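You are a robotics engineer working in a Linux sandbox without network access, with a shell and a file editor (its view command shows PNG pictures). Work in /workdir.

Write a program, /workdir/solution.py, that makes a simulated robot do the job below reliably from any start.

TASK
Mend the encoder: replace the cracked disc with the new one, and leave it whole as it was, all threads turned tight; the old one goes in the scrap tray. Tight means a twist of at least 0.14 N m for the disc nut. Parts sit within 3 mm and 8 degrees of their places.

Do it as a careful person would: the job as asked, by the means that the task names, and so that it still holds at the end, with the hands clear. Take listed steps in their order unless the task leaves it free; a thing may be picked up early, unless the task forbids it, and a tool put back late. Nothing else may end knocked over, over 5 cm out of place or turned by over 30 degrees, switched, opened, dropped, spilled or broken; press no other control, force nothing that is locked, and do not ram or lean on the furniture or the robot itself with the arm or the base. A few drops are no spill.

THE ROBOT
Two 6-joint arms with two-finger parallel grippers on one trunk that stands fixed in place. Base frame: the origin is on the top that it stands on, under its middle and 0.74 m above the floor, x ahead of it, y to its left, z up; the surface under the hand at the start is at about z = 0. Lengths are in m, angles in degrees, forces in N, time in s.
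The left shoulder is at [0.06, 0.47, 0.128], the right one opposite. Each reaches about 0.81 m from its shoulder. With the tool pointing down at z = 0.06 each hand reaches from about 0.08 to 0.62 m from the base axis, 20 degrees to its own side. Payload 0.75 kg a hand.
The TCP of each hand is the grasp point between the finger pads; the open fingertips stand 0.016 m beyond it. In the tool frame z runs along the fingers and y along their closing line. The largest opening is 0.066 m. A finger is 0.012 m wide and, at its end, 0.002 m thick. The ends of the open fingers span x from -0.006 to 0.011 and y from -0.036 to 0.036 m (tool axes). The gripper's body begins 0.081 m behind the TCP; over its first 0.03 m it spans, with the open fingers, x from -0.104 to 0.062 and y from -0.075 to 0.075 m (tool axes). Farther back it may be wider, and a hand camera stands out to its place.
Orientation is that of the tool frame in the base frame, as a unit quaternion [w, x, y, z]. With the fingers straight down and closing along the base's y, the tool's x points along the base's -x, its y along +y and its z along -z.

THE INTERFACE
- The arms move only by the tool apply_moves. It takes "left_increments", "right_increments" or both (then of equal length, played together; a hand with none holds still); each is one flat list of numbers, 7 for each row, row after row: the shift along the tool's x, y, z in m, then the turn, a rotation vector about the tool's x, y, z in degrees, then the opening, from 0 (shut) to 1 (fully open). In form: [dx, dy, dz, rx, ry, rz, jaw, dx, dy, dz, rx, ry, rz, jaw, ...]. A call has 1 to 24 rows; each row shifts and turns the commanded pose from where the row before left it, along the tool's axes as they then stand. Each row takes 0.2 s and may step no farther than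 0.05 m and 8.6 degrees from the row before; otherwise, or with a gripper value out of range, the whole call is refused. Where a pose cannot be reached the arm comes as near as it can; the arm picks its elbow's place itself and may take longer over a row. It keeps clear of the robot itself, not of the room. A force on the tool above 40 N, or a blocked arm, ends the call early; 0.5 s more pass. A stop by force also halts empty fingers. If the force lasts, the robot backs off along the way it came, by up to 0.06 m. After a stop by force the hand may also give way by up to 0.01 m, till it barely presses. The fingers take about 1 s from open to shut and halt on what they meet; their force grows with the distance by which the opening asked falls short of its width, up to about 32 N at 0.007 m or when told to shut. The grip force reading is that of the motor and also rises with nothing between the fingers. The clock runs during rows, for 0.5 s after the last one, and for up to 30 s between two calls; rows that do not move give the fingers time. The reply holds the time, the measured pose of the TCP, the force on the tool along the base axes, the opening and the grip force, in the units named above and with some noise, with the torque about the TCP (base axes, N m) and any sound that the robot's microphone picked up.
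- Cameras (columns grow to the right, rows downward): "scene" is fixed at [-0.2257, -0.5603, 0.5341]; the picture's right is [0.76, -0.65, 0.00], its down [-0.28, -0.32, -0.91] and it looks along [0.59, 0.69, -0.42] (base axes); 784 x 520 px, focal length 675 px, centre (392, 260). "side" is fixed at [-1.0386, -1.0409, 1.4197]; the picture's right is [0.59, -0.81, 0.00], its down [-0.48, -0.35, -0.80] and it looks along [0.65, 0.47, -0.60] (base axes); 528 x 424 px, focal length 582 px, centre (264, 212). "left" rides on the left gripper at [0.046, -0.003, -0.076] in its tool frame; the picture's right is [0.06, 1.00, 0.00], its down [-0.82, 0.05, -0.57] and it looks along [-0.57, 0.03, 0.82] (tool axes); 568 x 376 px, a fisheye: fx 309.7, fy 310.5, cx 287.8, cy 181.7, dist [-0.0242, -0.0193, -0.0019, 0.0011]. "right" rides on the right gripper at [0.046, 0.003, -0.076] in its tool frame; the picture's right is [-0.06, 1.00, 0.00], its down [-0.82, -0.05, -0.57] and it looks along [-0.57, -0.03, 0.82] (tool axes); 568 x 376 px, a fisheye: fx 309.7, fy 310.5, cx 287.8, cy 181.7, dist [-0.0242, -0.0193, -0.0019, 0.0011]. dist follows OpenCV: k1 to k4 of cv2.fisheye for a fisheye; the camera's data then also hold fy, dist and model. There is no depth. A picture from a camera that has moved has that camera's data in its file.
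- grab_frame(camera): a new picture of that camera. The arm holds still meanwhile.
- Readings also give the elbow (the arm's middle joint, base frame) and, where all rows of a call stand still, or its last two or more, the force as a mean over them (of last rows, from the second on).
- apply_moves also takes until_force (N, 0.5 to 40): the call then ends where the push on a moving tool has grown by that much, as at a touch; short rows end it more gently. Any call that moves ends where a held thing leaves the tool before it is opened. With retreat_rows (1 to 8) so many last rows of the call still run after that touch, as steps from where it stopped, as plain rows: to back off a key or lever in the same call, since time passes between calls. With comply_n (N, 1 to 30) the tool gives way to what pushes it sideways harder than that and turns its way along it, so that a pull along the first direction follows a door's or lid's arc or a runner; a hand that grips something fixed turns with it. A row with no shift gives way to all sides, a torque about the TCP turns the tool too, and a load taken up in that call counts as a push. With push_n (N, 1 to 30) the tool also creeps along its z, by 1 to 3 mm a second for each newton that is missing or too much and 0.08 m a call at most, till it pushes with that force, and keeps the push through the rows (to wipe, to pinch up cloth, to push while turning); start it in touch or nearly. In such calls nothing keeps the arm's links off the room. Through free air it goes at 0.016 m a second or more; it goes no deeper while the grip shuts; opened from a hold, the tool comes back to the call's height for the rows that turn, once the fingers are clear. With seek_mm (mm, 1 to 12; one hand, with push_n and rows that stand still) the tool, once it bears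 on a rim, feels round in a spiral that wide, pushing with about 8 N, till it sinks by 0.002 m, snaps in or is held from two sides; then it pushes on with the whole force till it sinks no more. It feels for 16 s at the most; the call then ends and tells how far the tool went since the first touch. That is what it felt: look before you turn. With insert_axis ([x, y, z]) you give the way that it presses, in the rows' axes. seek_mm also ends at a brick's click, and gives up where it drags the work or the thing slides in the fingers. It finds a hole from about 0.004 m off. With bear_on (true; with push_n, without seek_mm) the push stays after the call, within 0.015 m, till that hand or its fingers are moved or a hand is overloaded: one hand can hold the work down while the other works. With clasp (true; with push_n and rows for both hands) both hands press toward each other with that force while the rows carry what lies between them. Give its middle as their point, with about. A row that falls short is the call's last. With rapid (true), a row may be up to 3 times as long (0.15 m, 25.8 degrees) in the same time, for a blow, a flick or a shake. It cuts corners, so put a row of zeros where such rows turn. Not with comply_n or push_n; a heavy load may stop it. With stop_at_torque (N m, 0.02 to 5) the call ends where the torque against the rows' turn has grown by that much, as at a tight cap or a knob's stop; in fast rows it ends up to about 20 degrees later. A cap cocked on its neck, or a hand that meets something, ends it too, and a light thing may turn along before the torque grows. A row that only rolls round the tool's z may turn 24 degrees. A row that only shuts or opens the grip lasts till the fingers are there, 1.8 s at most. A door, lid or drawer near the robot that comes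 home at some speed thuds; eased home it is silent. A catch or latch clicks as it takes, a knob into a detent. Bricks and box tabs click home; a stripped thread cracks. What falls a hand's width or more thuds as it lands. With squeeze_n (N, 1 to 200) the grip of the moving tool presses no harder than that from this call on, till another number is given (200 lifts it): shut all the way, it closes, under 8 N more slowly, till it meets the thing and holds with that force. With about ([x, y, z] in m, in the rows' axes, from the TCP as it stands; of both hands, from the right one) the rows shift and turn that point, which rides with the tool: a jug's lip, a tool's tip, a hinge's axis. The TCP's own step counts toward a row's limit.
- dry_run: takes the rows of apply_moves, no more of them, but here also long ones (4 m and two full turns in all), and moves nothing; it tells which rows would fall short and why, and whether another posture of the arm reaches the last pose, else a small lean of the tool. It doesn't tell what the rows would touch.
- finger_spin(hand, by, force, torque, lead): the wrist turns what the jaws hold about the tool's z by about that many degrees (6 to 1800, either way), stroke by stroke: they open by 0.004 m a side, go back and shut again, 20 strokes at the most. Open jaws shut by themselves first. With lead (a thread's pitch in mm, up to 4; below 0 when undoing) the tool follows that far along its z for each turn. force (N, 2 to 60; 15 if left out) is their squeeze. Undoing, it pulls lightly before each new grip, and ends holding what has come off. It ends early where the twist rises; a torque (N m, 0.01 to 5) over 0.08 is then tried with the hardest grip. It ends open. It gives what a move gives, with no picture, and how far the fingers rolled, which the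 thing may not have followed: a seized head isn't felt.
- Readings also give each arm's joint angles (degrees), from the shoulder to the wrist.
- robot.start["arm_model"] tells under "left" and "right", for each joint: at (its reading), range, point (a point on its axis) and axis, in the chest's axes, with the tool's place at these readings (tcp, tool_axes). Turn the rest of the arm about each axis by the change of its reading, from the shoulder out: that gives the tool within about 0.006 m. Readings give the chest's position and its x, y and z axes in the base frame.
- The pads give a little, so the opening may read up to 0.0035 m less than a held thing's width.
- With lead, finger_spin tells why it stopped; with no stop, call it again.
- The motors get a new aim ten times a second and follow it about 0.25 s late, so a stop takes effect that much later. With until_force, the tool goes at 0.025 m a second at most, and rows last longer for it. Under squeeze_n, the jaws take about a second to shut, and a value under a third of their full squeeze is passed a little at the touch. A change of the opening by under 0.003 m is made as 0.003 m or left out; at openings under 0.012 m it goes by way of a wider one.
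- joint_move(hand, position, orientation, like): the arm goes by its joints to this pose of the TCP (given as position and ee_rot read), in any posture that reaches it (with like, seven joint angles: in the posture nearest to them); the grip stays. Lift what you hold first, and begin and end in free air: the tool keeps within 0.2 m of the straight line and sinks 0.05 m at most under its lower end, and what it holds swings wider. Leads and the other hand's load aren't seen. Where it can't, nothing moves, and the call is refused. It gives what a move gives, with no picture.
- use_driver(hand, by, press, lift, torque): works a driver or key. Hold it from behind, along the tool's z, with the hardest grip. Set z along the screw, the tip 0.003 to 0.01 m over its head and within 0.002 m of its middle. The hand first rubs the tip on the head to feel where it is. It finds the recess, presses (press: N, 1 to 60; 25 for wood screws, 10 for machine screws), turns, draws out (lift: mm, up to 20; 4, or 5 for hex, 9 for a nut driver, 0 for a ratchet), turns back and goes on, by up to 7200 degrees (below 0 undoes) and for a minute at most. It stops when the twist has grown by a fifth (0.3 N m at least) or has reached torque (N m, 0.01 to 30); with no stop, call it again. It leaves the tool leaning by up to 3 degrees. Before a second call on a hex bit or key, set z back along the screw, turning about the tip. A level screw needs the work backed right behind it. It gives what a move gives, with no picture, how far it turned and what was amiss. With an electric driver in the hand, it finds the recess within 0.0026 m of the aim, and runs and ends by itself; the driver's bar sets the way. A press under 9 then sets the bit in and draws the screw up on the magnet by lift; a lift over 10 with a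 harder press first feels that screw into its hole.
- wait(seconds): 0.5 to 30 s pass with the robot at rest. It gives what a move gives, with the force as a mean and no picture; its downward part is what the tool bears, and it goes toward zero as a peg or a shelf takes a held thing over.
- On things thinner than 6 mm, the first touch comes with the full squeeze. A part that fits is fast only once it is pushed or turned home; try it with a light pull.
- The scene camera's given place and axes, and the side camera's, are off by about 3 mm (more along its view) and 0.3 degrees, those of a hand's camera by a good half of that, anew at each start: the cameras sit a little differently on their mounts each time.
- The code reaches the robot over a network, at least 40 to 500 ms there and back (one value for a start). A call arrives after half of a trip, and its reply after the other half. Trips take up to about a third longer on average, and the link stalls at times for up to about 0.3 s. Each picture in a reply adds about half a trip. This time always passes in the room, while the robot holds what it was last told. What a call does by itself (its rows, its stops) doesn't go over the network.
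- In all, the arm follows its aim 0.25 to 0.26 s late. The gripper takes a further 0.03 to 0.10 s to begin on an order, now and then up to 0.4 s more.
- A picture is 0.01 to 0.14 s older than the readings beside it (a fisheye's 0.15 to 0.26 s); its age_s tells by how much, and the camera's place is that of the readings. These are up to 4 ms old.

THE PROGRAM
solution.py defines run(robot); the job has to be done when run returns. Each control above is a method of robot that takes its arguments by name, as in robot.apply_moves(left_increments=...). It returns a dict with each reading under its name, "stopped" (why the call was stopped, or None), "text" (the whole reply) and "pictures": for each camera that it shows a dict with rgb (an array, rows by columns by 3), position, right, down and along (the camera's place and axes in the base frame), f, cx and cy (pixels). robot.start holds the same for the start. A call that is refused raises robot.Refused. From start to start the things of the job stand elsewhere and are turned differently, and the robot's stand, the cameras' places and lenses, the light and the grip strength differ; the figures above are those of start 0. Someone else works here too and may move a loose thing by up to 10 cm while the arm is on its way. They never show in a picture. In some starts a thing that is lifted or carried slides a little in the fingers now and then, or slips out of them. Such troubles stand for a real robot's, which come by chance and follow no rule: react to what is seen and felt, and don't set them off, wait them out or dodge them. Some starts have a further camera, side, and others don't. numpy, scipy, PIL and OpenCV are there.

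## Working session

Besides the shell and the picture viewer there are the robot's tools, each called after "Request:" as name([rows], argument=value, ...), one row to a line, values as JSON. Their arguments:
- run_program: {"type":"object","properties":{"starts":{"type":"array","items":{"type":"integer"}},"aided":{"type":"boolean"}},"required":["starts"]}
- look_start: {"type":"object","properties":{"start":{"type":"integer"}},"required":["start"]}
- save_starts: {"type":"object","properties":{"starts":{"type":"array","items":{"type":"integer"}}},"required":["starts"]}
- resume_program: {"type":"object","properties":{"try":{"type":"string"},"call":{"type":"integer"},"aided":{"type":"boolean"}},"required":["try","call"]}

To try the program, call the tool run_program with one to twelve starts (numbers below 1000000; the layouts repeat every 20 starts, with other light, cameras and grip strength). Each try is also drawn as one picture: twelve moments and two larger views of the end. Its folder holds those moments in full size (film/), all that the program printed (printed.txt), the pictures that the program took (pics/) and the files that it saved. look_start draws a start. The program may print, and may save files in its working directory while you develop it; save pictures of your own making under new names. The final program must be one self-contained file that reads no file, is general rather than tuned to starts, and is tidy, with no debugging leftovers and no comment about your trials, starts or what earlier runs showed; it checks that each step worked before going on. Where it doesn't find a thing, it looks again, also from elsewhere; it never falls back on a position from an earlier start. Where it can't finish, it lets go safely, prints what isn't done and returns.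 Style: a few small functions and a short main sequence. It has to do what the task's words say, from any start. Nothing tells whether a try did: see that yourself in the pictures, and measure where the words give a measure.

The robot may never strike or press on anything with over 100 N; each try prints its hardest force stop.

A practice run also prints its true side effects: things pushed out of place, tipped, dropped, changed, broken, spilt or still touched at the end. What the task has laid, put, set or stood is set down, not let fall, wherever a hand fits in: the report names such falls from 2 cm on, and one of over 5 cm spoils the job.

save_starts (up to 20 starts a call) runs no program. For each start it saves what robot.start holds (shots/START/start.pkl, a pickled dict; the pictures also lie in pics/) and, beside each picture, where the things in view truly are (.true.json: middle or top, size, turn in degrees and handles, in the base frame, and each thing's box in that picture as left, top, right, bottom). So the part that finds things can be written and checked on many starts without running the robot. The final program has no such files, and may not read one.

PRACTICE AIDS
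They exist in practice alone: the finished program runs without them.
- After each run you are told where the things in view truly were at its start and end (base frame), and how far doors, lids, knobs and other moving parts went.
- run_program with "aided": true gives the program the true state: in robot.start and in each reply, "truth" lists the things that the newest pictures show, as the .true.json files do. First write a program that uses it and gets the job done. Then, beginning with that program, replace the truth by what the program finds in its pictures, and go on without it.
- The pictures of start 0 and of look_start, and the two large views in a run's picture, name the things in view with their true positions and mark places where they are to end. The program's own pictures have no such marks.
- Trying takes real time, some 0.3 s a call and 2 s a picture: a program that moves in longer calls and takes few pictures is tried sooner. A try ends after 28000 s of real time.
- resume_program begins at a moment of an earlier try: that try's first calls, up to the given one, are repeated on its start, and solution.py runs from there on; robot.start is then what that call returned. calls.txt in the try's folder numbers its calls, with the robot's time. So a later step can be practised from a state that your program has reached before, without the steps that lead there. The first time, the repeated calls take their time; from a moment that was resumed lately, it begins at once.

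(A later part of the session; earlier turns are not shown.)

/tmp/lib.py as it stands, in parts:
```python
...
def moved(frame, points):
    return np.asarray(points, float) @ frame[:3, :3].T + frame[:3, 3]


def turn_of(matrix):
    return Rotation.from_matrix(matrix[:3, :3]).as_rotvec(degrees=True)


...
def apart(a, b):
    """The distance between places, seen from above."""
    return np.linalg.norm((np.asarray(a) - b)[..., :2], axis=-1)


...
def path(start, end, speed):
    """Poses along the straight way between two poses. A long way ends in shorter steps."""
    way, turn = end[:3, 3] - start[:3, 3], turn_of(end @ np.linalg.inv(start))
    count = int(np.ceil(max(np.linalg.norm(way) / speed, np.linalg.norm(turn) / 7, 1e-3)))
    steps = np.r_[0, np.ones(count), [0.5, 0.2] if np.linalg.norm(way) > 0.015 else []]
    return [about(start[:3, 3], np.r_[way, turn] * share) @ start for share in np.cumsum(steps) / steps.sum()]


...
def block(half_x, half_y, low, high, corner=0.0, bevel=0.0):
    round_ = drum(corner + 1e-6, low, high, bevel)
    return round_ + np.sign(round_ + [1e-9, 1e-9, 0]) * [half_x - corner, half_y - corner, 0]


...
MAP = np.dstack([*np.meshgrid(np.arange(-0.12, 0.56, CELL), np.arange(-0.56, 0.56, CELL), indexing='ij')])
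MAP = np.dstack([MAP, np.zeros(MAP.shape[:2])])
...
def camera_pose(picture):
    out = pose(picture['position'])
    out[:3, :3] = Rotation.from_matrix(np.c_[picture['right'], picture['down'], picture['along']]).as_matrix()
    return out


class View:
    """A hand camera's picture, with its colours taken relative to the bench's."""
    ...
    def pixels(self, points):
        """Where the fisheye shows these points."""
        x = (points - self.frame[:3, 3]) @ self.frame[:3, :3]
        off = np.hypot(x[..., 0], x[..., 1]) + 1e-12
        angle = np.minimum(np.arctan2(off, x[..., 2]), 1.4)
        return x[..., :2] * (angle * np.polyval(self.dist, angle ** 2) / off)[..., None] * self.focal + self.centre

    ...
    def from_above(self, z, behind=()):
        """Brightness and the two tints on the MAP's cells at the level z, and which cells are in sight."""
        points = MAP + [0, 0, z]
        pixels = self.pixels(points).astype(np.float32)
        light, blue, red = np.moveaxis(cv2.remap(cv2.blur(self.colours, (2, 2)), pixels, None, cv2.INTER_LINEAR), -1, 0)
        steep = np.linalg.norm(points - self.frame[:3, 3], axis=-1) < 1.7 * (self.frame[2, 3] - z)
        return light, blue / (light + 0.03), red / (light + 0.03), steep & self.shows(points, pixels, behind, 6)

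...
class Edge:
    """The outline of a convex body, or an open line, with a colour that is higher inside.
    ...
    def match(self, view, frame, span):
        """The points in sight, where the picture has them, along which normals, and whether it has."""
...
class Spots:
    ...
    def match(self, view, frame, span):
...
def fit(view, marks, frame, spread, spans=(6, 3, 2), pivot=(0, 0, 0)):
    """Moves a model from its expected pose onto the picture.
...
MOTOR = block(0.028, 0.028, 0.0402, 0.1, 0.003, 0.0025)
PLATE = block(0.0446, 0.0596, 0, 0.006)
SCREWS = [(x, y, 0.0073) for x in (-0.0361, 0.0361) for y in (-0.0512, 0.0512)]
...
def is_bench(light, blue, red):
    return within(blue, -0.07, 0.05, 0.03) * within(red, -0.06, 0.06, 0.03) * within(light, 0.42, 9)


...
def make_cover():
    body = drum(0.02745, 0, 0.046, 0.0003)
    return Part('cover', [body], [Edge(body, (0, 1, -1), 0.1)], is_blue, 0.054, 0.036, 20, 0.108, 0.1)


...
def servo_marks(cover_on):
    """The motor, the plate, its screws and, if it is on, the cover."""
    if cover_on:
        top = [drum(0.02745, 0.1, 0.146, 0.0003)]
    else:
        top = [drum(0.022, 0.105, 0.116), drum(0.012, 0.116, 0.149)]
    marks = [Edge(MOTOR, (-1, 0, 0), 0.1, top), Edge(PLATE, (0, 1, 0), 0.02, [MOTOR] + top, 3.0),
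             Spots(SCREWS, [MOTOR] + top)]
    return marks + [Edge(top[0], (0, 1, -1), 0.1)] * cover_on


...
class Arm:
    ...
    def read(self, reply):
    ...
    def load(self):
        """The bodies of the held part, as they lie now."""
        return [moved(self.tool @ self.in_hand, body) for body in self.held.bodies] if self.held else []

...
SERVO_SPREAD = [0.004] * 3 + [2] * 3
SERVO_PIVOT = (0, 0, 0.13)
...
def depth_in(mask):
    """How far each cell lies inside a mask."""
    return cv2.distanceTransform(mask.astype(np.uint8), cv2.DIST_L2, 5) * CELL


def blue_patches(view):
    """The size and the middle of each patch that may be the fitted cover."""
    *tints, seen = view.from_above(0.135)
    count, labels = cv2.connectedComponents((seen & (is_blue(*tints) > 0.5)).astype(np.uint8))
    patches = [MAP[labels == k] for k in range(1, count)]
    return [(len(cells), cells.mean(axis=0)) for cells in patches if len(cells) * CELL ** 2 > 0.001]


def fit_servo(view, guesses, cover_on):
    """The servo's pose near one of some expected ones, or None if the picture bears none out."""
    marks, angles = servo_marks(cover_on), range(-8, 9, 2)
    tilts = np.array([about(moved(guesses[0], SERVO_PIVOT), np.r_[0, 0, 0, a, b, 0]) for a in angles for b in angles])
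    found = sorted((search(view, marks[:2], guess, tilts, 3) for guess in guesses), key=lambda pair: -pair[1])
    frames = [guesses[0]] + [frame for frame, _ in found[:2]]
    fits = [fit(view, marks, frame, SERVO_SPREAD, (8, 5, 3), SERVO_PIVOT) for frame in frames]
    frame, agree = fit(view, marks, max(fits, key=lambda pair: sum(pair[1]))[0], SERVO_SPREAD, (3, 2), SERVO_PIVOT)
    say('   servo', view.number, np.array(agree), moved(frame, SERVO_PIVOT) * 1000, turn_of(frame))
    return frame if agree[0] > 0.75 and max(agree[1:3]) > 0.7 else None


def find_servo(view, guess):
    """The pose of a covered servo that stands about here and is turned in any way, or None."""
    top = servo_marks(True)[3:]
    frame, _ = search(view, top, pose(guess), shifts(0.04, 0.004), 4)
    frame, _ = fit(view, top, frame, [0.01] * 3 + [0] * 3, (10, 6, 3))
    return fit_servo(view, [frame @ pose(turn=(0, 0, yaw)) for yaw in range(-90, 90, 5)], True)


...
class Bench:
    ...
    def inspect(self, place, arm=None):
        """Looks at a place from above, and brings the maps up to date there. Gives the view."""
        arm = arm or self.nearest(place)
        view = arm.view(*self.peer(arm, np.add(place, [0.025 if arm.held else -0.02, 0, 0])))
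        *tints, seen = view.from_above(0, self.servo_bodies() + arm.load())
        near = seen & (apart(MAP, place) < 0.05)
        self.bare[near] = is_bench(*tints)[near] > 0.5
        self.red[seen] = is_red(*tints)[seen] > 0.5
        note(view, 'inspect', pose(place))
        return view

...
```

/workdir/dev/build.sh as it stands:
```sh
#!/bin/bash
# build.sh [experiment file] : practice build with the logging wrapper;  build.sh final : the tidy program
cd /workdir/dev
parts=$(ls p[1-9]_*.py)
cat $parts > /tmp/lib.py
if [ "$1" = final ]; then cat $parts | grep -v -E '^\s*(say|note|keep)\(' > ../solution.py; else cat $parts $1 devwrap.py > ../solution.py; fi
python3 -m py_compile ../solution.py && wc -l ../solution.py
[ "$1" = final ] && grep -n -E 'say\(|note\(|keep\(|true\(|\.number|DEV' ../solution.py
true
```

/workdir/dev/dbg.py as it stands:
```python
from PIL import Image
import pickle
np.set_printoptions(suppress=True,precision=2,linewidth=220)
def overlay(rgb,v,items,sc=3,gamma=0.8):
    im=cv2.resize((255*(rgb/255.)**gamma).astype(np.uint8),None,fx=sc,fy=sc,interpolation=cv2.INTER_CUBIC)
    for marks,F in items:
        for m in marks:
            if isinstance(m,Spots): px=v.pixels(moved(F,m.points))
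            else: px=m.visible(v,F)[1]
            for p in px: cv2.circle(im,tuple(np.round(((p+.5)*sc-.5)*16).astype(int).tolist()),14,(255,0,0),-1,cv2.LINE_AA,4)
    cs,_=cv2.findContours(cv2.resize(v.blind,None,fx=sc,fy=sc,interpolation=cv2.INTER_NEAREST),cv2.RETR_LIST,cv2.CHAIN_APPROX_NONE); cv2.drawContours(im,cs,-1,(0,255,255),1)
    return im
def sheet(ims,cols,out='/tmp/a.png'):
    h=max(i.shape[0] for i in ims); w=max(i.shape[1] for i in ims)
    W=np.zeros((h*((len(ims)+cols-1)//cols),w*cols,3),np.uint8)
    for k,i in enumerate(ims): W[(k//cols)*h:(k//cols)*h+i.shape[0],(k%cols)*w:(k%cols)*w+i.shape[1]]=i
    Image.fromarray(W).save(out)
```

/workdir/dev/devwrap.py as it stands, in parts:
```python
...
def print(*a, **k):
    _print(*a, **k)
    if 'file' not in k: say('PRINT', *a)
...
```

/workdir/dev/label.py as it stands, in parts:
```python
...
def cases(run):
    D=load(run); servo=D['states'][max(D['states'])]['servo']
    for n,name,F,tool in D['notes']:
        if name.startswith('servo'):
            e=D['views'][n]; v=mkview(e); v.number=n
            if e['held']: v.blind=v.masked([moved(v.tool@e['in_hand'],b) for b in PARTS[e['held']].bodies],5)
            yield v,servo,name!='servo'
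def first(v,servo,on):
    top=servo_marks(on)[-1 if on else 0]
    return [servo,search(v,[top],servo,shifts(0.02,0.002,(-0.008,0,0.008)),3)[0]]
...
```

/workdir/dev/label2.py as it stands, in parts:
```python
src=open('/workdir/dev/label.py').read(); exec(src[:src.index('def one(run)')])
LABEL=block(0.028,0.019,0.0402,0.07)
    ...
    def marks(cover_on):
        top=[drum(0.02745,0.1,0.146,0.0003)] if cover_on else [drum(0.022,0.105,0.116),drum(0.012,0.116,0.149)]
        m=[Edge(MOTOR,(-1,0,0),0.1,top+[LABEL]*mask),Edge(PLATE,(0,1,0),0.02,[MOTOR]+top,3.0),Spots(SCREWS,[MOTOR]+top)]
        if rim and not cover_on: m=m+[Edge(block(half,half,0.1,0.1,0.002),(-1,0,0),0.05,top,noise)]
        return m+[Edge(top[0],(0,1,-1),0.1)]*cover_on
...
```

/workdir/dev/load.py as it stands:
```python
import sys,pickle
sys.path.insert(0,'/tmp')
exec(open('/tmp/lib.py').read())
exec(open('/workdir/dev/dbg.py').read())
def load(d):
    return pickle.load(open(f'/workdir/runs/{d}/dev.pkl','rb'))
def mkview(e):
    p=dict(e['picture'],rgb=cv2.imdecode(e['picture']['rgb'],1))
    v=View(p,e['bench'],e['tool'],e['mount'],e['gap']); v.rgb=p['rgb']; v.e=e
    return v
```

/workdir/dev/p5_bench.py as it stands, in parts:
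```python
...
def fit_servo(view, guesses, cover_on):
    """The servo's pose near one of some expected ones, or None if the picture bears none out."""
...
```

View /tmp/a.png

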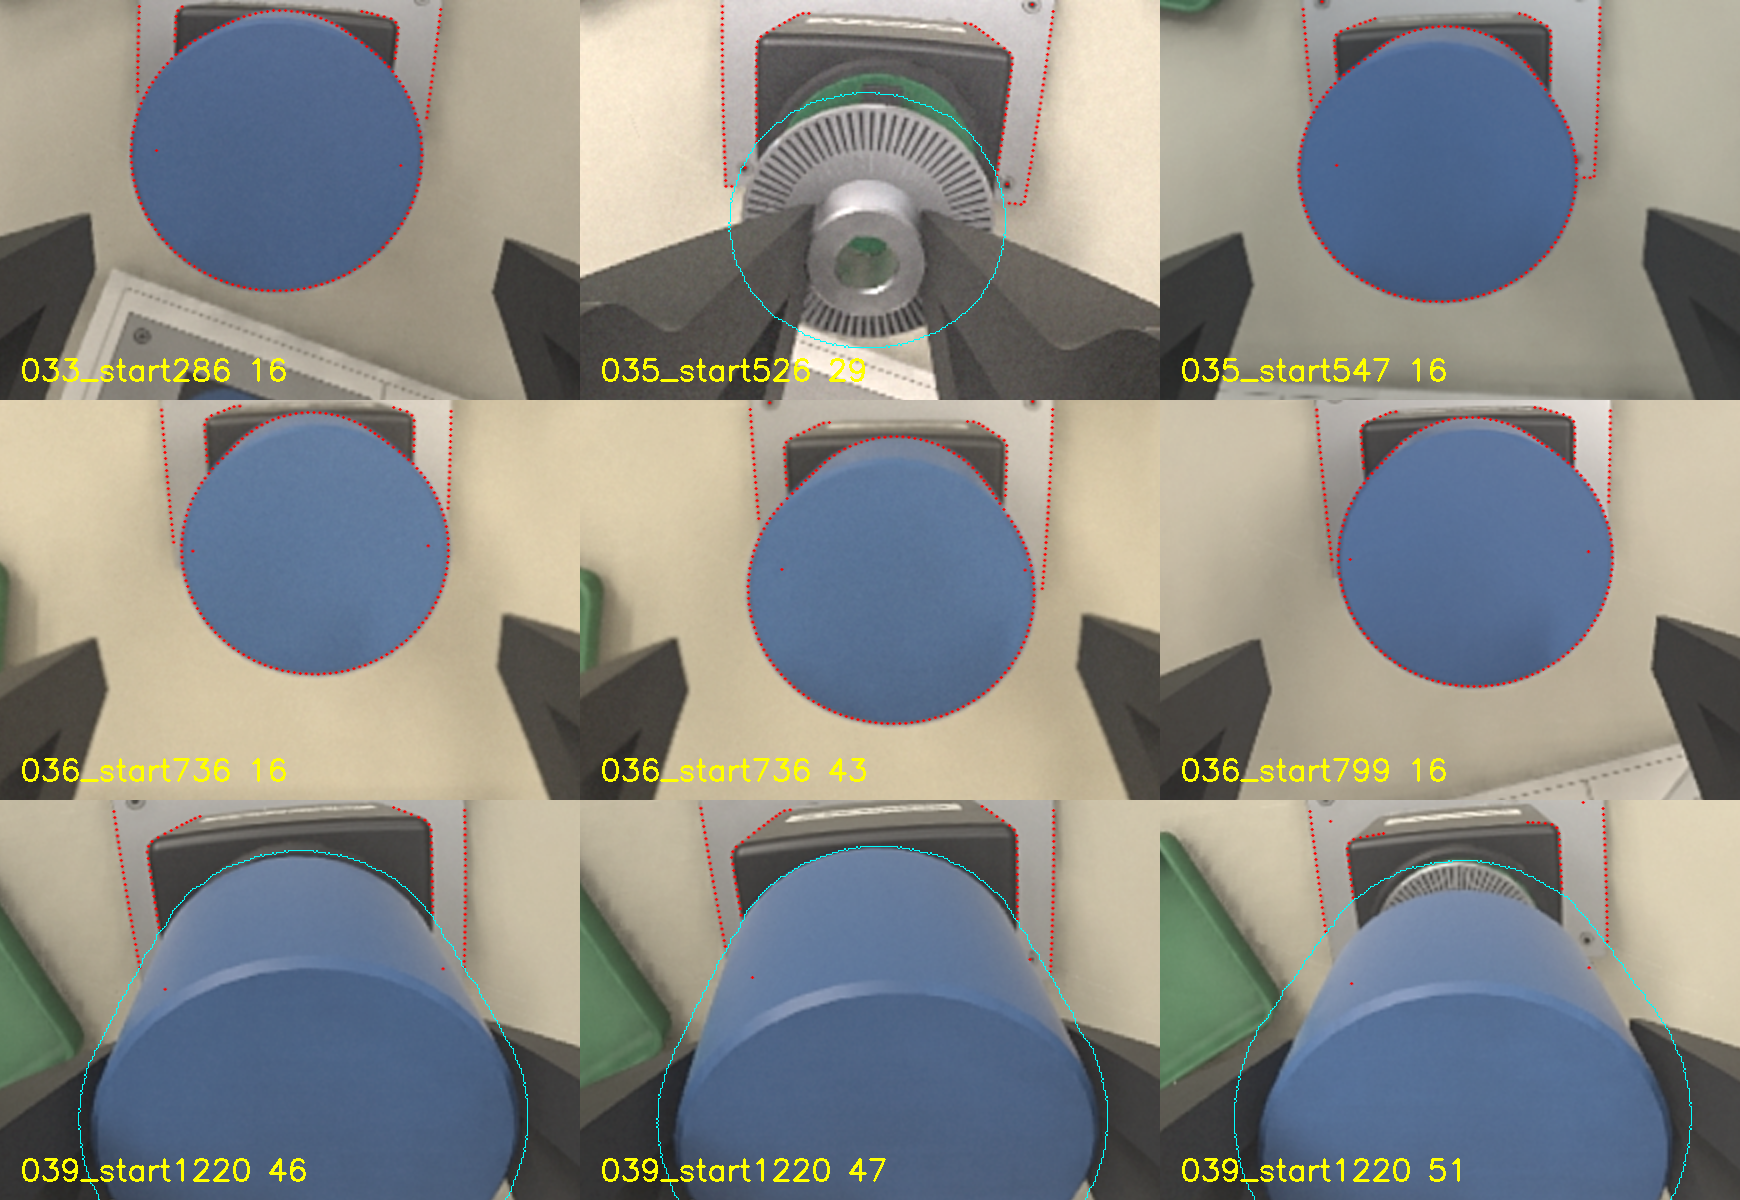

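```bash
cd /workdir; python3 - <<'E'
import re
p='dev/p3_models.py'; s=open(p).read()
s=s.replace("""PLATE = block(0.0446""","""LABEL = block(0.028, 0.019, 0.0402, 0.07)  # where a white label confuses the motor's outline
PLATE = block(0.0446""")
s=s.replace("""    marks = [Edge(MOTOR, (-1, 0, 0), 0.1, top), Edge(PLATE, (0, 1, 0), 0.02, [MOTOR] + top, 3.0),""",
"""    marks = [Edge(MOTOR, (-1, 0, 0), 0.1, [LABEL] + top), Edge(PLATE, (0, 1, 0), 0.02, [MOTOR] + top, 3.0),""")
open(p,'w').write(s)
p='dev/p5_bench.py'; s=open(p).read()
old="    return frame if agree[0] > 0.75 and max(agree[1:3]) > 0.7 else None\n"
assert old in s
s=s.replace(old,"""    screws = marks[2].match(view, frame, 2)[3]
    return frame if agree[0] > 0.8 and max(agree[1:3]) > 0.7 and screws.sum() >= len(screws) / 2 else None
""")
old="""        near = seen & (apart(MAP, place) < 0.05)
"""
assert old in s
s=s.replace(old,old+"""        if arm.held:  # it may have shifted in the fingers, so it is told by its tint as well
            near &= depth_in(arm.held.tint(*tints) < 0.5) > 0.006
""")
open(p,'w').write(s)
E
dev/build.sh >/dev/null; cp dev/keep/final_v3.py solution.py
python3 - <<'E'
exec(open('/workdir/dev/load.py').read())
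import json
D=load('039_start1220'); e=D['views'][43]; cover=make_cover(); ims=[]
for n in (356,358,361,364):
    j=json.load(open(f'/workdir/runs/038_start1220/pics/{n}_right.json')); j['rgb']=cv2.imread(f'/workdir/runs/038_start1220/pics/{n}_right.png')[...,::-1]
    raw=D['calls'][e['call']-1][2]
    tool=camera_pose(j)@np.linalg.inv(e['mount'])
    v=View(j,e['bench'],tool,e['mount'],e['gap'])
    *t,seen=v.from_above(0,[moved(tool@e['in_hand'],b) for b in cover.bodies])
    place=tool[:3,3]*[1,1,0]-[0.025,0,0]; near=seen&(apart(MAP,place)<0.05); near2=near&(depth_in(cover.tint(*t)<.5)>0.006)
    print(n,'cells near',near.sum(),'not bare',(near&(is_bench(*t)<.5)).sum(),'of them blue',(near&(cover.tint(*t)>.5)).sum(),'| with the tint rule',near2.sum(),(near2&(is_bench(*t)<.5)).sum())
E
cat > dev/first.py <<'E'
exec(open('/workdir/dev/load.py').read())
def say(*a): pass
def note(*a): pass
import glob, os
from multiprocessing import Pool
def one(run):
    D=load(run); out=[]
    for n,e in enumerate(D['views'][:8] if not D.get('first') else []): pass
    seen=set()
    for n,e in enumerate(D['views']):
        if e['call']>24 or D.get('first') or (e['hand'],e['joints'].tobytes()) in seen: continue
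        seen.add((e['hand'],e['joints'].tobytes()))
        if np.any(e['bias']): continue
        v=mkview(e); v.number=n
        for size,g in blue_patches(v):
            f=find_servo(v,g); out.append((run,e['hand'],n,size,f))
    return out
if __name__=='__main__':
    runs=[os.path.basename(os.path.dirname(f)) for f in sorted(glob.glob('/workdir/runs/03[3-9]_*/dev.pkl'))]
    cv2.setNumThreads(1); R=sum(Pool(2).map(one,runs),[]); pickle.dump(R,open(sys.argv[1],'wb'))
    print(len(R),sum(r[4] is not None for r in R))
E
time OMP_NUM_THREADS=1 python3 dev/first.py /tmp/first_new.pkl; cp /tmp/lib.py /tmp/lib_new.py; cp dev/keep/final_v3.py /tmp/lib.py; OMP_NUM_THREADS=1 python3 dev/first.py /tmp/first_old.pkl; cp /tmp/lib_new.py /tmp/lib.py
python3 - <<'E'
exec(open('/workdir/dev/load.py').read())
A=pickle.load(open('/tmp/first_old.pkl','rb')); B=pickle.load(open('/tmp/first_new.pkl','rb'))
for a,b in zip(A,B):
    if (a[4] is None)!=(b[4] is None): print(a[:4],'old',a[4] is not None,'new',b[4] is not None)
    elif a[4] is not None and np.linalg.norm(moved(a[4],SERVO_PIVOT)-moved(b[4],SERVO_PIVOT))>0.001: print(a[:4],(moved(a[4],SERVO_PIVOT)-moved(b[4],SERVO_PIVOT))*1000)
for nm,X in (('old',A),('new',B)):
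    keys={(r[0],r[1]) for r in X}; print(nm,'arms without a fix',[k for k in keys if not any(r[4] is not None for r in X if (r[0],r[1])==k)])
E
```

```text
356 cells near 642 not bare 115 of them blue 66 | with the tint rule 454 0
358 cells near 647 not bare 113 of them blue 66 | with the tint rule 456 0
361 cells near 646 not bare 111 of them blue 64 | with the tint rule 458 0
364 cells near 645 not bare 113 of them blue 69 | with the tint rule 456 0
203 103
203 110
('033_start310', 'left', 10, 1210) old True new False
('035_start610', 'left', 9, 930) old True new False
('035_start610', 'left', 10, 1199) old True new False
('035_start631', 'right', 2, 747) old True new False
('036_start673', 'right', 1, 851) old True new False
('036_start715', 'right', 0, 700) old True new False
('036_start757', 'left', 8, 550) [-0.19 -0.66 -0.85]
('036_start799', 'right', 1, 646) old True new False
old arms without a fix []
new arms without a fix [('035_start631', 'right')]
real	0m27.125s
user	0m51.782s
sys	0m0.674s
```

```bash
cd /workdir; python3 - <<'E'
exec(open('/workdir/dev/load.py').read())
def say(*a): print('   ',*a)
A=pickle.load(open('/tmp/first_old.pkl','rb')); B=pickle.load(open('/tmp/first_new.pkl','rb')); ims=[]
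for a,b in zip(A,B):
    if (a[4] is None)!=(b[4] is None):
        v=mkview(load(a[0])['views'][a[2]]); v.number=a[2]; m=servo_marks(True)
        print(a[:4],'old',moved(a[4],SERVO_PIVOT)*1000,turn_of(a[4]))
        for size,g in blue_patches(v):
            if size==a[3]: find_servo(v,g)
        f,ag=fit(v,m,a[4],SERVO_SPREAD,(3,2),SERVO_PIVOT); print('    from old',np.array(ag),m[2].match(v,f,2)[3][::2])
        u,w=(v.pixels(moved(f,(0,0,.06)))*2).astype(int); im=np.pad(overlay(v.rgb,v,[(m,a[4])],2),((220,220),(220,220),(0,0)))
        ims.append(im[w:w+440,u:u+440])
sheet(ims,4)
E
```

```text
('033_start310', 'left', 10, 1210) old [288.82  86.25 134.  ] [ 0.34 -2.21  2.53]
       servo 10 [0.78 0.89 1.   0.97] [288.66  86.27 134.06] [ 0.33 -2.24  2.52]
    from old [0.78 0.89 1.   0.97] [ True  True  True]
('035_start610', 'left', 9, 930) old [286.78  84.26 129.11] [ 1.03 -2.13  2.59]
       servo 9 [0.65 0.99 1.   0.99] [286.69  84.28 129.19] [ 1.02 -2.14  2.58]
    from old [0.65 0.99 1.   0.99] [ True  True  True]
('035_start610', 'left', 10, 1199) old [290.05  85.99 133.14] [ 0.22 -1.56  2.72]
       servo 10 [0.71 1.   1.   0.95] [289.88  86.02 133.22] [ 0.21 -1.6   2.71]
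    from old [0.71 1.   1.   0.95] [ True  True  True]
('035_start631', 'right', 2, 747) old [109.91 -69.43 127.74] [ 1.22  3.69 -1.68]
       servo 2 [0.74 0.98 1.   1.  ] [109.96 -69.4  127.67] [ 1.21  3.69 -1.7 ]
    from old [0.74 0.98 1.   1.  ] [ True  True  True]
('036_start673', 'right', 1, 851) old [270.86 -76.55 127.28] [-0.09  1.82 -0.84]
       servo 1 [0.78 1.   1.   1.  ] [270.74 -76.58 127.41] [-0.09  1.8  -0.83]
    from old [0.78 1.   1.   1.  ] [ True  True  True]
('036_start715', 'right', 0, 700) old [281.4  -71.59 126.34] [-1.36 -1.5   0.81]
       servo 0 [0.79 0.97 1.   0.94] [281.37 -71.61 126.42] [-1.37 -1.46  0.87]
    from old [0.79 0.97 1.   0.94] [ True]
('036_start799', 'right', 1, 646) old [266.72 -66.82 130.01] [ 1.97  2.79 -1.56]
       servo 1 [0.76 0.97 1.   0.96] [266.62 -66.84 130.11] [ 1.98  2.77 -1.56]
    from old [0.76 0.97 1.   0.96] [ True  True  True]
```

View /tmp/a.png

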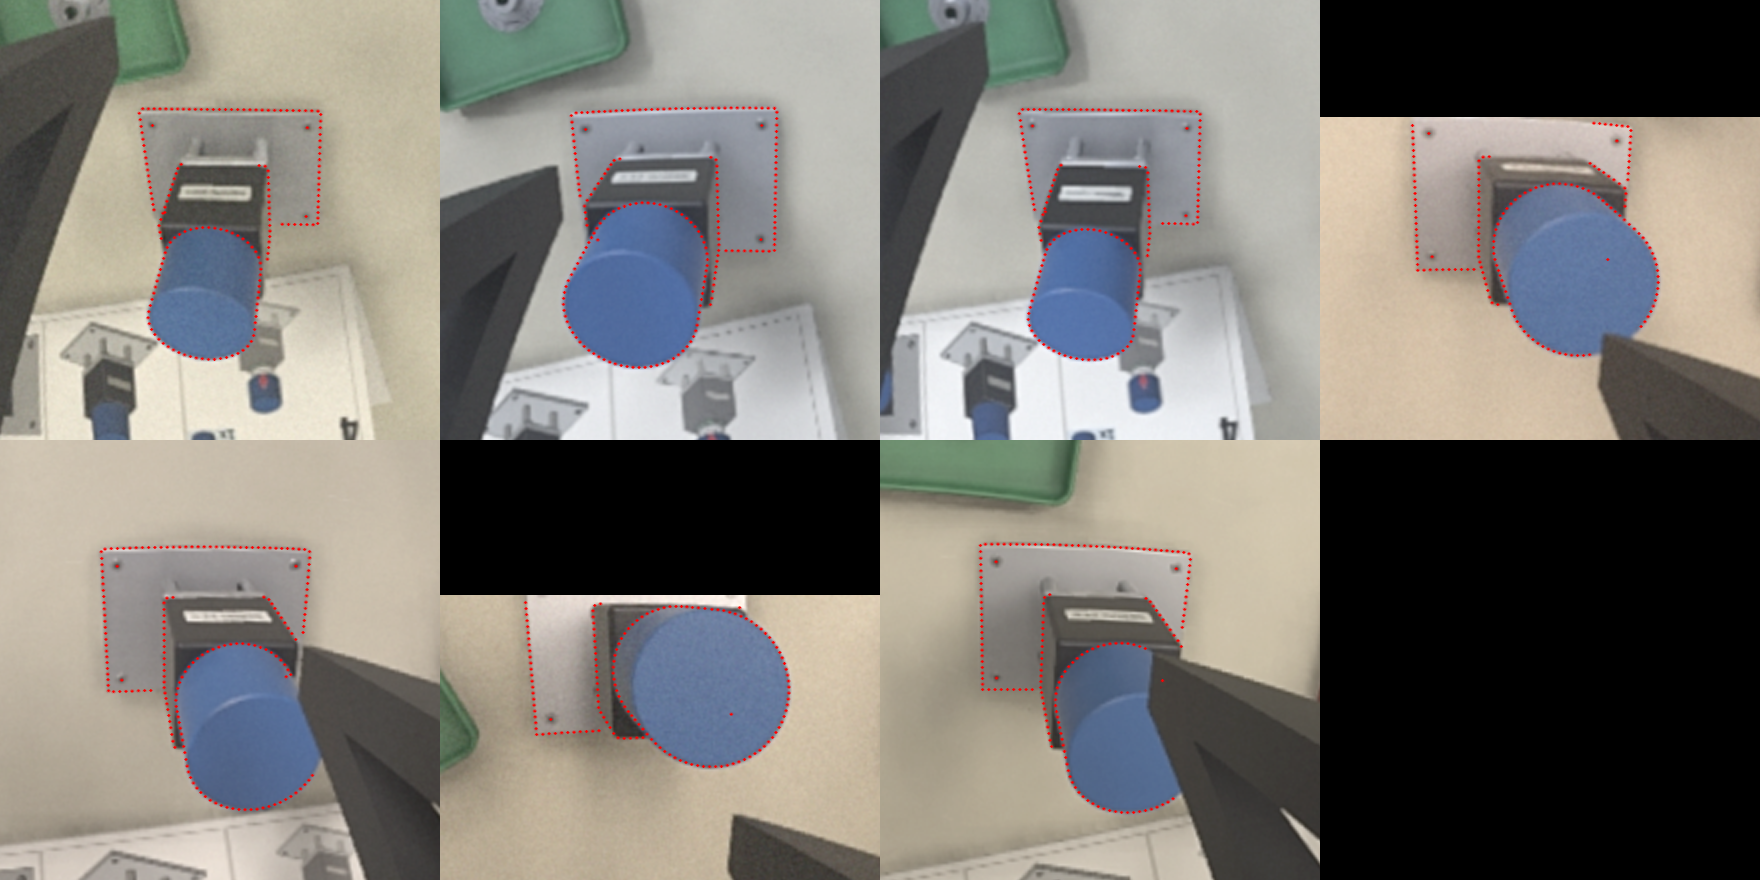

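```bash
cd /workdir; python3 - <<'E'
p='dev/p5_bench.py'; s=open(p).read()
old="""    screws = marks[2].match(view, frame, 2)[3]
    return frame if agree[0] > 0.8 and max(agree[1:3]) > 0.7 and screws.sum() >= len(screws) / 2 else None
"""
assert old in s
s=s.replace(old,"""    motor = agree[0] > (0.6 if cover_on and agree[3] > 0.9 else 0.8)
    screws = marks[2].match(view, frame, 2)[3]
    return frame if motor and max(agree[1:3]) > 0.7 and screws.sum() >= len(screws) / 2 else None
""")
open(p,'w').write(s)
E
dev/build.sh >/dev/null; cp dev/keep/final_v3.py solution.py
OMP_NUM_THREADS=1 python3 dev/first.py /tmp/first_new.pkl
python3 - <<'E'
exec(open('/workdir/dev/load.py').read())
A=pickle.load(open('/tmp/first_old.pkl','rb')); B=pickle.load(open('/tmp/first_new.pkl','rb'))
for a,b in zip(A,B):
    if (a[4] is None)!=(b[4] is None):
        s=load(a[0]); s=s['states'][max(s['states'])]['servo']
        print(a[:4],'old',a[4] is not None,'new',b[4] is not None, b[4] is not None and ((moved(b[4],SERVO_PIVOT)-moved(s,SERVO_PIVOT))*1000,turn_of(b[4]@np.linalg.inv(s))))
keys={(r[0],r[1]) for r in B}; print('arms without a fix',[k for k in keys if not any(r[4] is not None for r in B if (r[0],r[1])==k)])
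E
cat > dev/label4.py <<'E'
s2=open('/workdir/dev/label.py').read(); exec(s2[:s2.rindex('def one(run)')])
def one(run): return [(run,v.number,v.e['held']) for v,servo,on in cases(run) if fit_servo(v,first(v,servo,on),on) is None]
if __name__=='__main__':
    runs=[os.path.basename(os.path.dirname(f)) for f in sorted(glob.glob('/workdir/runs/03[3-9]_*/dev.pkl'))]
    cv2.setNumThreads(1); print('rejected',sum(Pool(2).map(one,runs),[]))
E
OMP_NUM_THREADS=1 python3 dev/label4.py; cat dev/slides.py | head -30
```

```text
203 111
('035_start442', 'right', 0, 673) old False new True (array([-9.68,  4.65, -7.31]), array([-4.46,  1.05,  0.12]))
arms without a fix []
rejected [('039_start1220', 51, 'cover')]
import pickle, sys, glob, numpy as np
from scipy.spatial.transform import Rotation as R
np.set_printoptions(suppress=True,precision=1)
tot={}
for f in sorted(glob.glob('/workdir/runs/*/dev.pkl')):
    run=f.split('/')[-2]
    if int(run[:3])<int(sys.argv[1]): continue
    try: D=pickle.load(open(f,'rb'))
    except Exception as e: continue
    if 'states' not in D: continue
    prev={}
    for k,(n,kw,r) in enumerate(D['calls'],1):
        if n!='apply_moves' or k-1 not in D['states']: continue
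        h='left' if 'left_increments' in kw else 'right'
        name=D['states'][k-1]['arms'][h]['held']
        if not name: prev.pop(h,None); continue
        t=[t for t in r.get('truth') or [] if name in t['name'] and 'centre' in t]
        if not t: continue
        w,x,y,z=r[h+'_ee_rot']; M=R.from_quat([x,y,z,w]).as_matrix()
        off=(np.array(t[0]['centre'])-r[h+'_position'])*1000
        p=np.array(r[h+'_position'])
        if h in prev:
            tot[name]=tot.get(name,0)+r['clock']-prev[h][2]
            far=np.linalg.norm(p-prev[h][1])
            d=off-prev[h][0]
            if abs(d[2])>2.5+far*18 or abs(t[0]['tilt']-prev[h][3])>6: print(run,k,name,d,f'far {far*1000:.0f} z {p[2]:.3f} tilt',prev[h][3],t[0]['tilt'],'gap',r[h+'_finger_gap'],{a:b for a,b in kw.items() if 'incr' not in a})
        prev[h]=(off,p,r['clock'],t[0]['tilt'])
print(tot)
```

```bash
cd /workdir
dev/build.sh
```

```text
1359 ../solution.py
```

Request:
run_program(starts=[1220,1400,1422,1444,1466,1488,1510,1532,1554,1576,1598,1619], aided=true)

```text
start 1220: the program ran to its end; ended at 545 s after 315 calls; force stops 0; side effects: none; picture: runs/041_start1220/film.png
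truly, at the start (base frame, m): new disc middle [0.305, -0.232, 0.011], turned -68.0 degrees; encoder cover middle [0.275, -0.07, 0.123], turned -90.0 degrees; scrap top [0.285, 0.16, 0.004], turned -90.0 degrees; scrap tray middle [0.285, 0.16, 0.01], turned -90.0 degrees; spares tray middle [0.305, -0.232, 0.01], turned -68.0 degrees; leaflet middle [0.575, -0.102, 0.133], turned -97.0 degrees
truly, at the end (base frame, m): new disc middle [0.275, -0.07, 0.12], turned -73.0 degrees; disc nut middle [0.275, -0.07, 0.134], turned -123.0 degrees; encoder cover middle [0.275, -0.07, 0.123], turned -90.0 degrees; cracked disc middle [0.296, 0.165, 0.011], turned -90.0 degrees; scrap top [0.285, 0.16, 0.004], turned -90.0 degrees; spares tray middle [0.306, -0.232, 0.01], turned -68.0 degrees; scrap tray middle [0.285, 0.16, 0.01], turned -90.0 degrees; leaflet middle [0.575, -0.102, 0.133], turned -97.0 degrees
Once more, as the nut slipped out of the fingers.
The encoder is mended.

start 1400: the program ran to its end; ended at 695 s after 317 calls; force stops 0; side effects: none; picture: runs/041_start1400/film.png
truly, at the start (base frame, m): new disc middle [0.305, -0.232, 0.011], turned -68.0 degrees; encoder cover middle [0.275, -0.07, 0.123], turned -90.0 degrees; scrap top [0.285, 0.16, 0.004], turned -90.0 degrees; scrap tray middle [0.285, 0.16, 0.01], turned -90.0 degrees; spares tray middle [0.305, -0.232, 0.01], turned -68.0 degrees; leaflet middle [0.575, -0.103, 0.133], turned -97.0 degrees
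truly, at the end (base frame, m): new disc middle [0.275, -0.07, 0.12], turned -71.0 degrees; disc nut middle [0.275, -0.07, 0.134], turned -123.0 degrees; encoder cover middle [0.275, -0.07, 0.123], turned -90.0 degrees; cracked disc middle [0.293, 0.169, 0.011], turned -91.0 degrees; scrap top [0.285, 0.162, 0.004], turned -90.0 degrees; spares tray middle [0.305, -0.232, 0.01], turned -68.0 degrees; scrap tray middle [0.285, 0.162, 0.01], turned -90.0 degrees; leaflet middle [0.575, -0.103, 0.133], turned -97.0 degrees
The encoder is mended.

start 1422: the program ran to its end; ended at 561 s after 314 calls; force stops 0; side effects: none; picture: runs/041_start1422/film.png
truly, at the start (base frame, m): new disc middle [0.203, -0.306, 0.011], turned -63.0 degrees; encoder cover middle [0.275, -0.07, 0.123], turned -90.0 degrees; scrap top [0.285, 0.16, 0.004], turned -90.0 degrees; spares tray middle [0.203, -0.306, 0.01], turned -63.0 degrees; calculator middle [0.605, 0.4, 0.01], turned -99.0 degrees; leaflet middle [0.546, 0.028, 0.133], turned -71.0 degrees; scrap tray middle [0.285, 0.16, 0.01], turned -90.0 degrees
truly, at the end (base frame, m): new disc middle [0.275, -0.07, 0.12], turned -68.0 degrees; disc nut middle [0.275, -0.07, 0.134], turned -120.0 degrees; encoder cover middle [0.275, -0.07, 0.123], turned -88.0 degrees; cracked disc middle [0.281, 0.177, 0.011], turned 6.0 degrees; scrap top [0.285, 0.16, 0.004], turned -90.0 degrees; spares tray middle [0.203, -0.306, 0.01], turned -63.0 degrees; scrap tray middle [0.285, 0.16, 0.01], turned -90.0 degrees
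Once more, as the cracked disc is not where it was.
The encoder is mended.

start 1444: the program ran to its end; ended at 620 s after 317 calls; force stops 0; side effects: none; picture: runs/041_start1444/film.png
truly, at the start (base frame, m): new disc middle [0.32, -0.241, 0.011], turned -82.0 degrees; encoder cover middle [0.275, -0.02, 0.123], turned -90.0 degrees; scrap top [0.285, 0.21, 0.004], turned -90.0 degrees; scrap tray middle [0.285, 0.21, 0.01], turned -90.0 degrees; spares tray middle [0.32, -0.241, 0.01], turned -82.0 degrees; leaflet middle [0.566, 0.019, 0.133], turned -96.0 degrees
truly, at the end (base frame, m): new disc middle [0.275, -0.02, 0.12], turned -81.0 degrees; disc nut middle [0.275, -0.02, 0.134], turned -122.0 degrees; encoder cover middle [0.275, -0.02, 0.123], turned -89.0 degrees; cracked disc middle [0.295, 0.208, 0.011], turned -87.0 degrees; scrap top [0.285, 0.205, 0.004], turned -90.0 degrees; spares tray middle [0.32, -0.241, 0.01], turned -82.0 degrees; scrap tray middle [0.285, 0.205, 0.01], turned -90.0 degrees
The encoder is mended.

start 1466: the program ran to its end; ended at 515 s after 301 calls; force stops 0; side effects: none; picture: runs/041_start1466/film.png
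truly, at the start (base frame, m): new disc middle [0.165, -0.063, 0.011], turned -68.0 degrees; encoder cover middle [0.275, 0.03, 0.123], turned -90.0 degrees; scrap top [0.285, 0.26, 0.004], turned -90.0 degrees; scrap tray middle [0.285, 0.26, 0.01], turned -90.0 degrees; leaflet middle [0.53, 0.122, 0.133], turned -110.0 degrees
truly, at the end (base frame, m): new disc middle [0.275, 0.03, 0.12], turned -34.0 degrees; encoder cover middle [0.275, 0.03, 0.123], turned -90.0 degrees; cracked disc middle [0.302, 0.259, 0.011], turned -97.0 degrees; scrap top [0.285, 0.26, 0.004], turned -90.0 degrees; scrap tray middle [0.285, 0.26, 0.01], turned -90.0 degrees; leaflet middle [0.53, 0.122, 0.133], turned -110.0 degrees; spares tray middle [0.165, -0.063, 0.01], turned -68.0 degrees
Once more, as the nut slipped out of the fingers.
The encoder is mended.

start 1488: the program ran to its end; ended at 526 s after 304 calls; force stops 0; side effects: none; picture: runs/041_start1488/film.png
truly, at the start (base frame, m): new disc middle [0.277, -0.141, 0.011], turned -76.0 degrees; encoder cover middle [0.225, 0.03, 0.123], turned -90.0 degrees; scrap top [0.235, 0.26, 0.004], turned -90.0 degrees; spares tray middle [0.277, -0.141, 0.01], turned -76.0 degrees; leaflet middle [0.503, 0.084, 0.133], turned -79.0 degrees; scrap tray middle [0.235, 0.26, 0.01], turned -90.0 degrees
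truly, at the end (base frame, m): new disc middle [0.225, 0.03, 0.12], turned -76.0 degrees; encoder cover middle [0.225, 0.03, 0.123], turned -104.0 degrees; cracked disc middle [0.241, 0.265, 0.011], turned -91.0 degrees; scrap top [0.235, 0.26, 0.004], turned -90.0 degrees; scrap tray middle [0.235, 0.26, 0.01], turned -90.0 degrees; spares tray middle [0.278, -0.138, 0.01], turned -76.0 degrees; leaflet middle [0.503, 0.084, 0.133], turned -79.0 degrees; calculator middle [0.555, 0.5, 0.01], turned -99.0 degrees
The encoder is mended.

start 1510: the program ran to its end; ended at 495 s after 286 calls; force stops 0; side effects: none; picture: runs/041_start1510/film.png
truly, at the start (base frame, m): new disc middle [0.156, -0.011, 0.011], turned -78.0 degrees; encoder cover middle [0.275, 0.08, 0.123], turned -90.0 degrees; scrap top [0.285, 0.31, 0.004], turned -90.0 degrees; scrap tray middle [0.285, 0.31, 0.01], turned -90.0 degrees
truly, at the end (base frame, m): new disc middle [0.275, 0.08, 0.12], turned 0.0 degrees; encoder cover middle [0.275, 0.08, 0.123], turned -89.0 degrees; cracked disc middle [0.308, 0.311, 0.011], turned -89.0 degrees; scrap top [0.285, 0.31, 0.004], turned -90.0 degrees; scrap tray middle [0.285, 0.31, 0.01], turned -90.0 degrees; spares tray middle [0.155, -0.012, 0.01], turned -78.0 degrees; leaflet middle [0.508, -0.012, 0.133], turned -74.0 degrees
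Once more, as the nut is not where it was.
The encoder is mended.

start 1532: the program ran to its end; ended at 541 s after 314 calls; force stops 0; side effects: none; picture: runs/041_start1532/film.png
truly, at the start (base frame, m): new disc middle [0.23, -0.189, 0.011], turned -59.0 degrees; encoder cover middle [0.225, -0.02, 0.123], turned -90.0 degrees; scrap top [0.235, 0.21, 0.004], turned -90.0 degrees; spares tray middle [0.23, -0.189, 0.01], turned -59.0 degrees; scrap tray middle [0.235, 0.21, 0.01], turned -90.0 degrees; leaflet middle [0.531, -0.082, 0.133], turned -89.0 degrees
truly, at the end (base frame, m): new disc middle [0.225, -0.02, 0.12], turned -61.0 degrees; disc nut middle [0.225, -0.02, 0.134], turned -119.0 degrees; encoder cover middle [0.225, -0.02, 0.123], turned -89.0 degrees; cracked disc middle [0.248, 0.217, 0.011], turned -89.0 degrees; scrap top [0.235, 0.211, 0.004], turned -90.0 degrees; scrap tray middle [0.235, 0.211, 0.01], turned -90.0 degrees; spares tray middle [0.231, -0.189, 0.01], turned -59.0 degrees; leaflet middle [0.531, -0.082, 0.133], turned -89.0 degrees; calculator middle [0.555, 0.45, 0.01], turned -99.0 degrees
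The encoder is mended.

start 1554: the program ran to its end; ended at 622 s after 314 calls; force stops 0; side effects: none; picture: runs/041_start1554/film.png
truly, at the start (base frame, m): new disc middle [0.186, -0.105, 0.011], turned -103.0 degrees; encoder cover middle [0.275, 0.03, 0.123], turned -90.0 degrees; scrap top [0.285, 0.26, 0.004], turned -90.0 degrees; leaflet middle [0.488, -0.099, 0.133], turned -92.0 degrees; spares tray middle [0.186, -0.105, 0.01], turned -103.0 degrees; scrap tray middle [0.285, 0.26, 0.01], turned -90.0 degrees
truly, at the end (base frame, m): new disc middle [0.275, 0.03, 0.12], turned 92.0 degrees; encoder cover middle [0.275, 0.03, 0.123], turned -90.0 degrees; cracked disc middle [0.301, 0.261, 0.011], turned -90.0 degrees; scrap top [0.285, 0.26, 0.004], turned -90.0 degrees; scrap tray middle [0.285, 0.26, 0.01], turned -90.0 degrees; spares tray middle [0.186, -0.106, 0.01], turned -103.0 degrees; leaflet middle [0.488, -0.099, 0.133], turned -92.0 degrees
Once more, as the nut slipped out of the fingers.
The encoder is mended.

start 1576: the program ran to its end; ended at 613 s after 318 calls; force stops 0; side effects: none; picture: runs/041_start1576/film.png
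truly, at the start (base frame, m): new disc middle [0.188, -0.235, 0.011], turned -108.0 degrees; encoder cover middle [0.125, -0.02, 0.123], turned -90.0 degrees; scrap top [0.135, 0.21, 0.004], turned -90.0 degrees; leaflet middle [0.413, -0.121, 0.133], turned -91.0 degrees; spares tray middle [0.188, -0.235, 0.01], turned -108.0 degrees; scrap tray middle [0.135, 0.21, 0.01], turned -90.0 degrees
truly, at the end (base frame, m): new disc middle [0.125, -0.02, 0.12], turned -107.0 degrees; disc nut middle [0.125, -0.02, 0.134], turned -120.0 degrees; encoder cover middle [0.125, -0.02, 0.123], turned -95.0 degrees; cracked disc middle [0.149, 0.223, 0.011], turned -103.0 degrees; scrap top [0.135, 0.211, 0.004], turned -90.0 degrees; spares tray middle [0.188, -0.235, 0.01], turned -108.0 degrees; scrap tray middle [0.135, 0.211, 0.01], turned -90.0 degrees; leaflet middle [0.413, -0.121, 0.133], turned -91.0 degrees; calculator middle [0.455, 0.45, 0.01], turned -99.0 degrees; insulating tape middle [0.485, -0.52, 0.01], turned -90.0 degrees
The encoder is mended.

start 1598: the program ran to its end; ended at 614 s after 358 calls; force stops 0; side effects: none; picture: runs/041_start1598/film.png
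truly, at the start (base frame, m): new disc middle [0.177, -0.274, 0.011], turned -87.0 degrees; encoder cover middle [0.225, -0.07, 0.123], turned -90.0 degrees; scrap top [0.235, 0.16, 0.004], turned -90.0 degrees; leaflet middle [0.423, -0.04, 0.133], turned -92.0 degrees; scrap tray middle [0.235, 0.16, 0.01], turned -90.0 degrees; spares tray middle [0.177, -0.274, 0.01], turned -87.0 degrees
truly, at the end (base frame, m): new disc middle [0.225, -0.07, 0.12], turned -70.0 degrees; disc nut middle [0.225, -0.07, 0.134], turned -120.0 degrees; encoder cover middle [0.225, -0.07, 0.123], turned -100.0 degrees; cracked disc middle [0.231, 0.162, 0.011], turned -16.0 degrees; scrap top [0.231, 0.161, 0.004], turned -90.0 degrees; spares tray middle [0.177, -0.275, 0.01], turned -87.0 degrees; scrap tray middle [0.231, 0.161, 0.01], turned -90.0 degrees; leaflet middle [0.423, -0.04, 0.133], turned -92.0 degrees; calculator middle [0.555, 0.4, 0.01], turned -99.0 degrees
Once more, as the cover has moved in the fingers.
Once more, as the cover has moved in the fingers.
The encoder is mended.

start 1619: the program ran to its end; ended at 663 s after 323 calls; force stops 0; side effects: none; picture: runs/041_start1619/film.png
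truly, at the start (base frame, m): new disc middle [0.146, -0.138, 0.011], turned -97.0 degrees; encoder cover middle [0.275, -0.07, 0.123], turned -90.0 degrees; scrap top [0.285, 0.16, 0.004], turned -90.0 degrees; scrap tray middle [0.285, 0.16, 0.01], turned -90.0 degrees; leaflet middle [0.536, -0.054, 0.133], turned -75.0 degrees; spares tray middle [0.146, -0.138, 0.01], turned -97.0 degrees
truly, at the end (base frame, m): new disc middle [0.275, -0.07, 0.12], turned -35.0 degrees; disc nut middle [0.275, -0.07, 0.134], turned -118.0 degrees; encoder cover middle [0.275, -0.07, 0.123], turned -104.0 degrees; cracked disc middle [0.294, 0.165, 0.011], turned -99.0 degrees; scrap top [0.285, 0.158, 0.004], turned -90.0 degrees; scrap tray middle [0.285, 0.158, 0.01], turned -90.0 degrees; spares tray middle [0.146, -0.138, 0.01], turned -97.0 degrees; leaflet middle [0.536, -0.054, 0.133], turned -75.0 degrees
Once more, as the cover is not where it was.
The encoder is mended.
```

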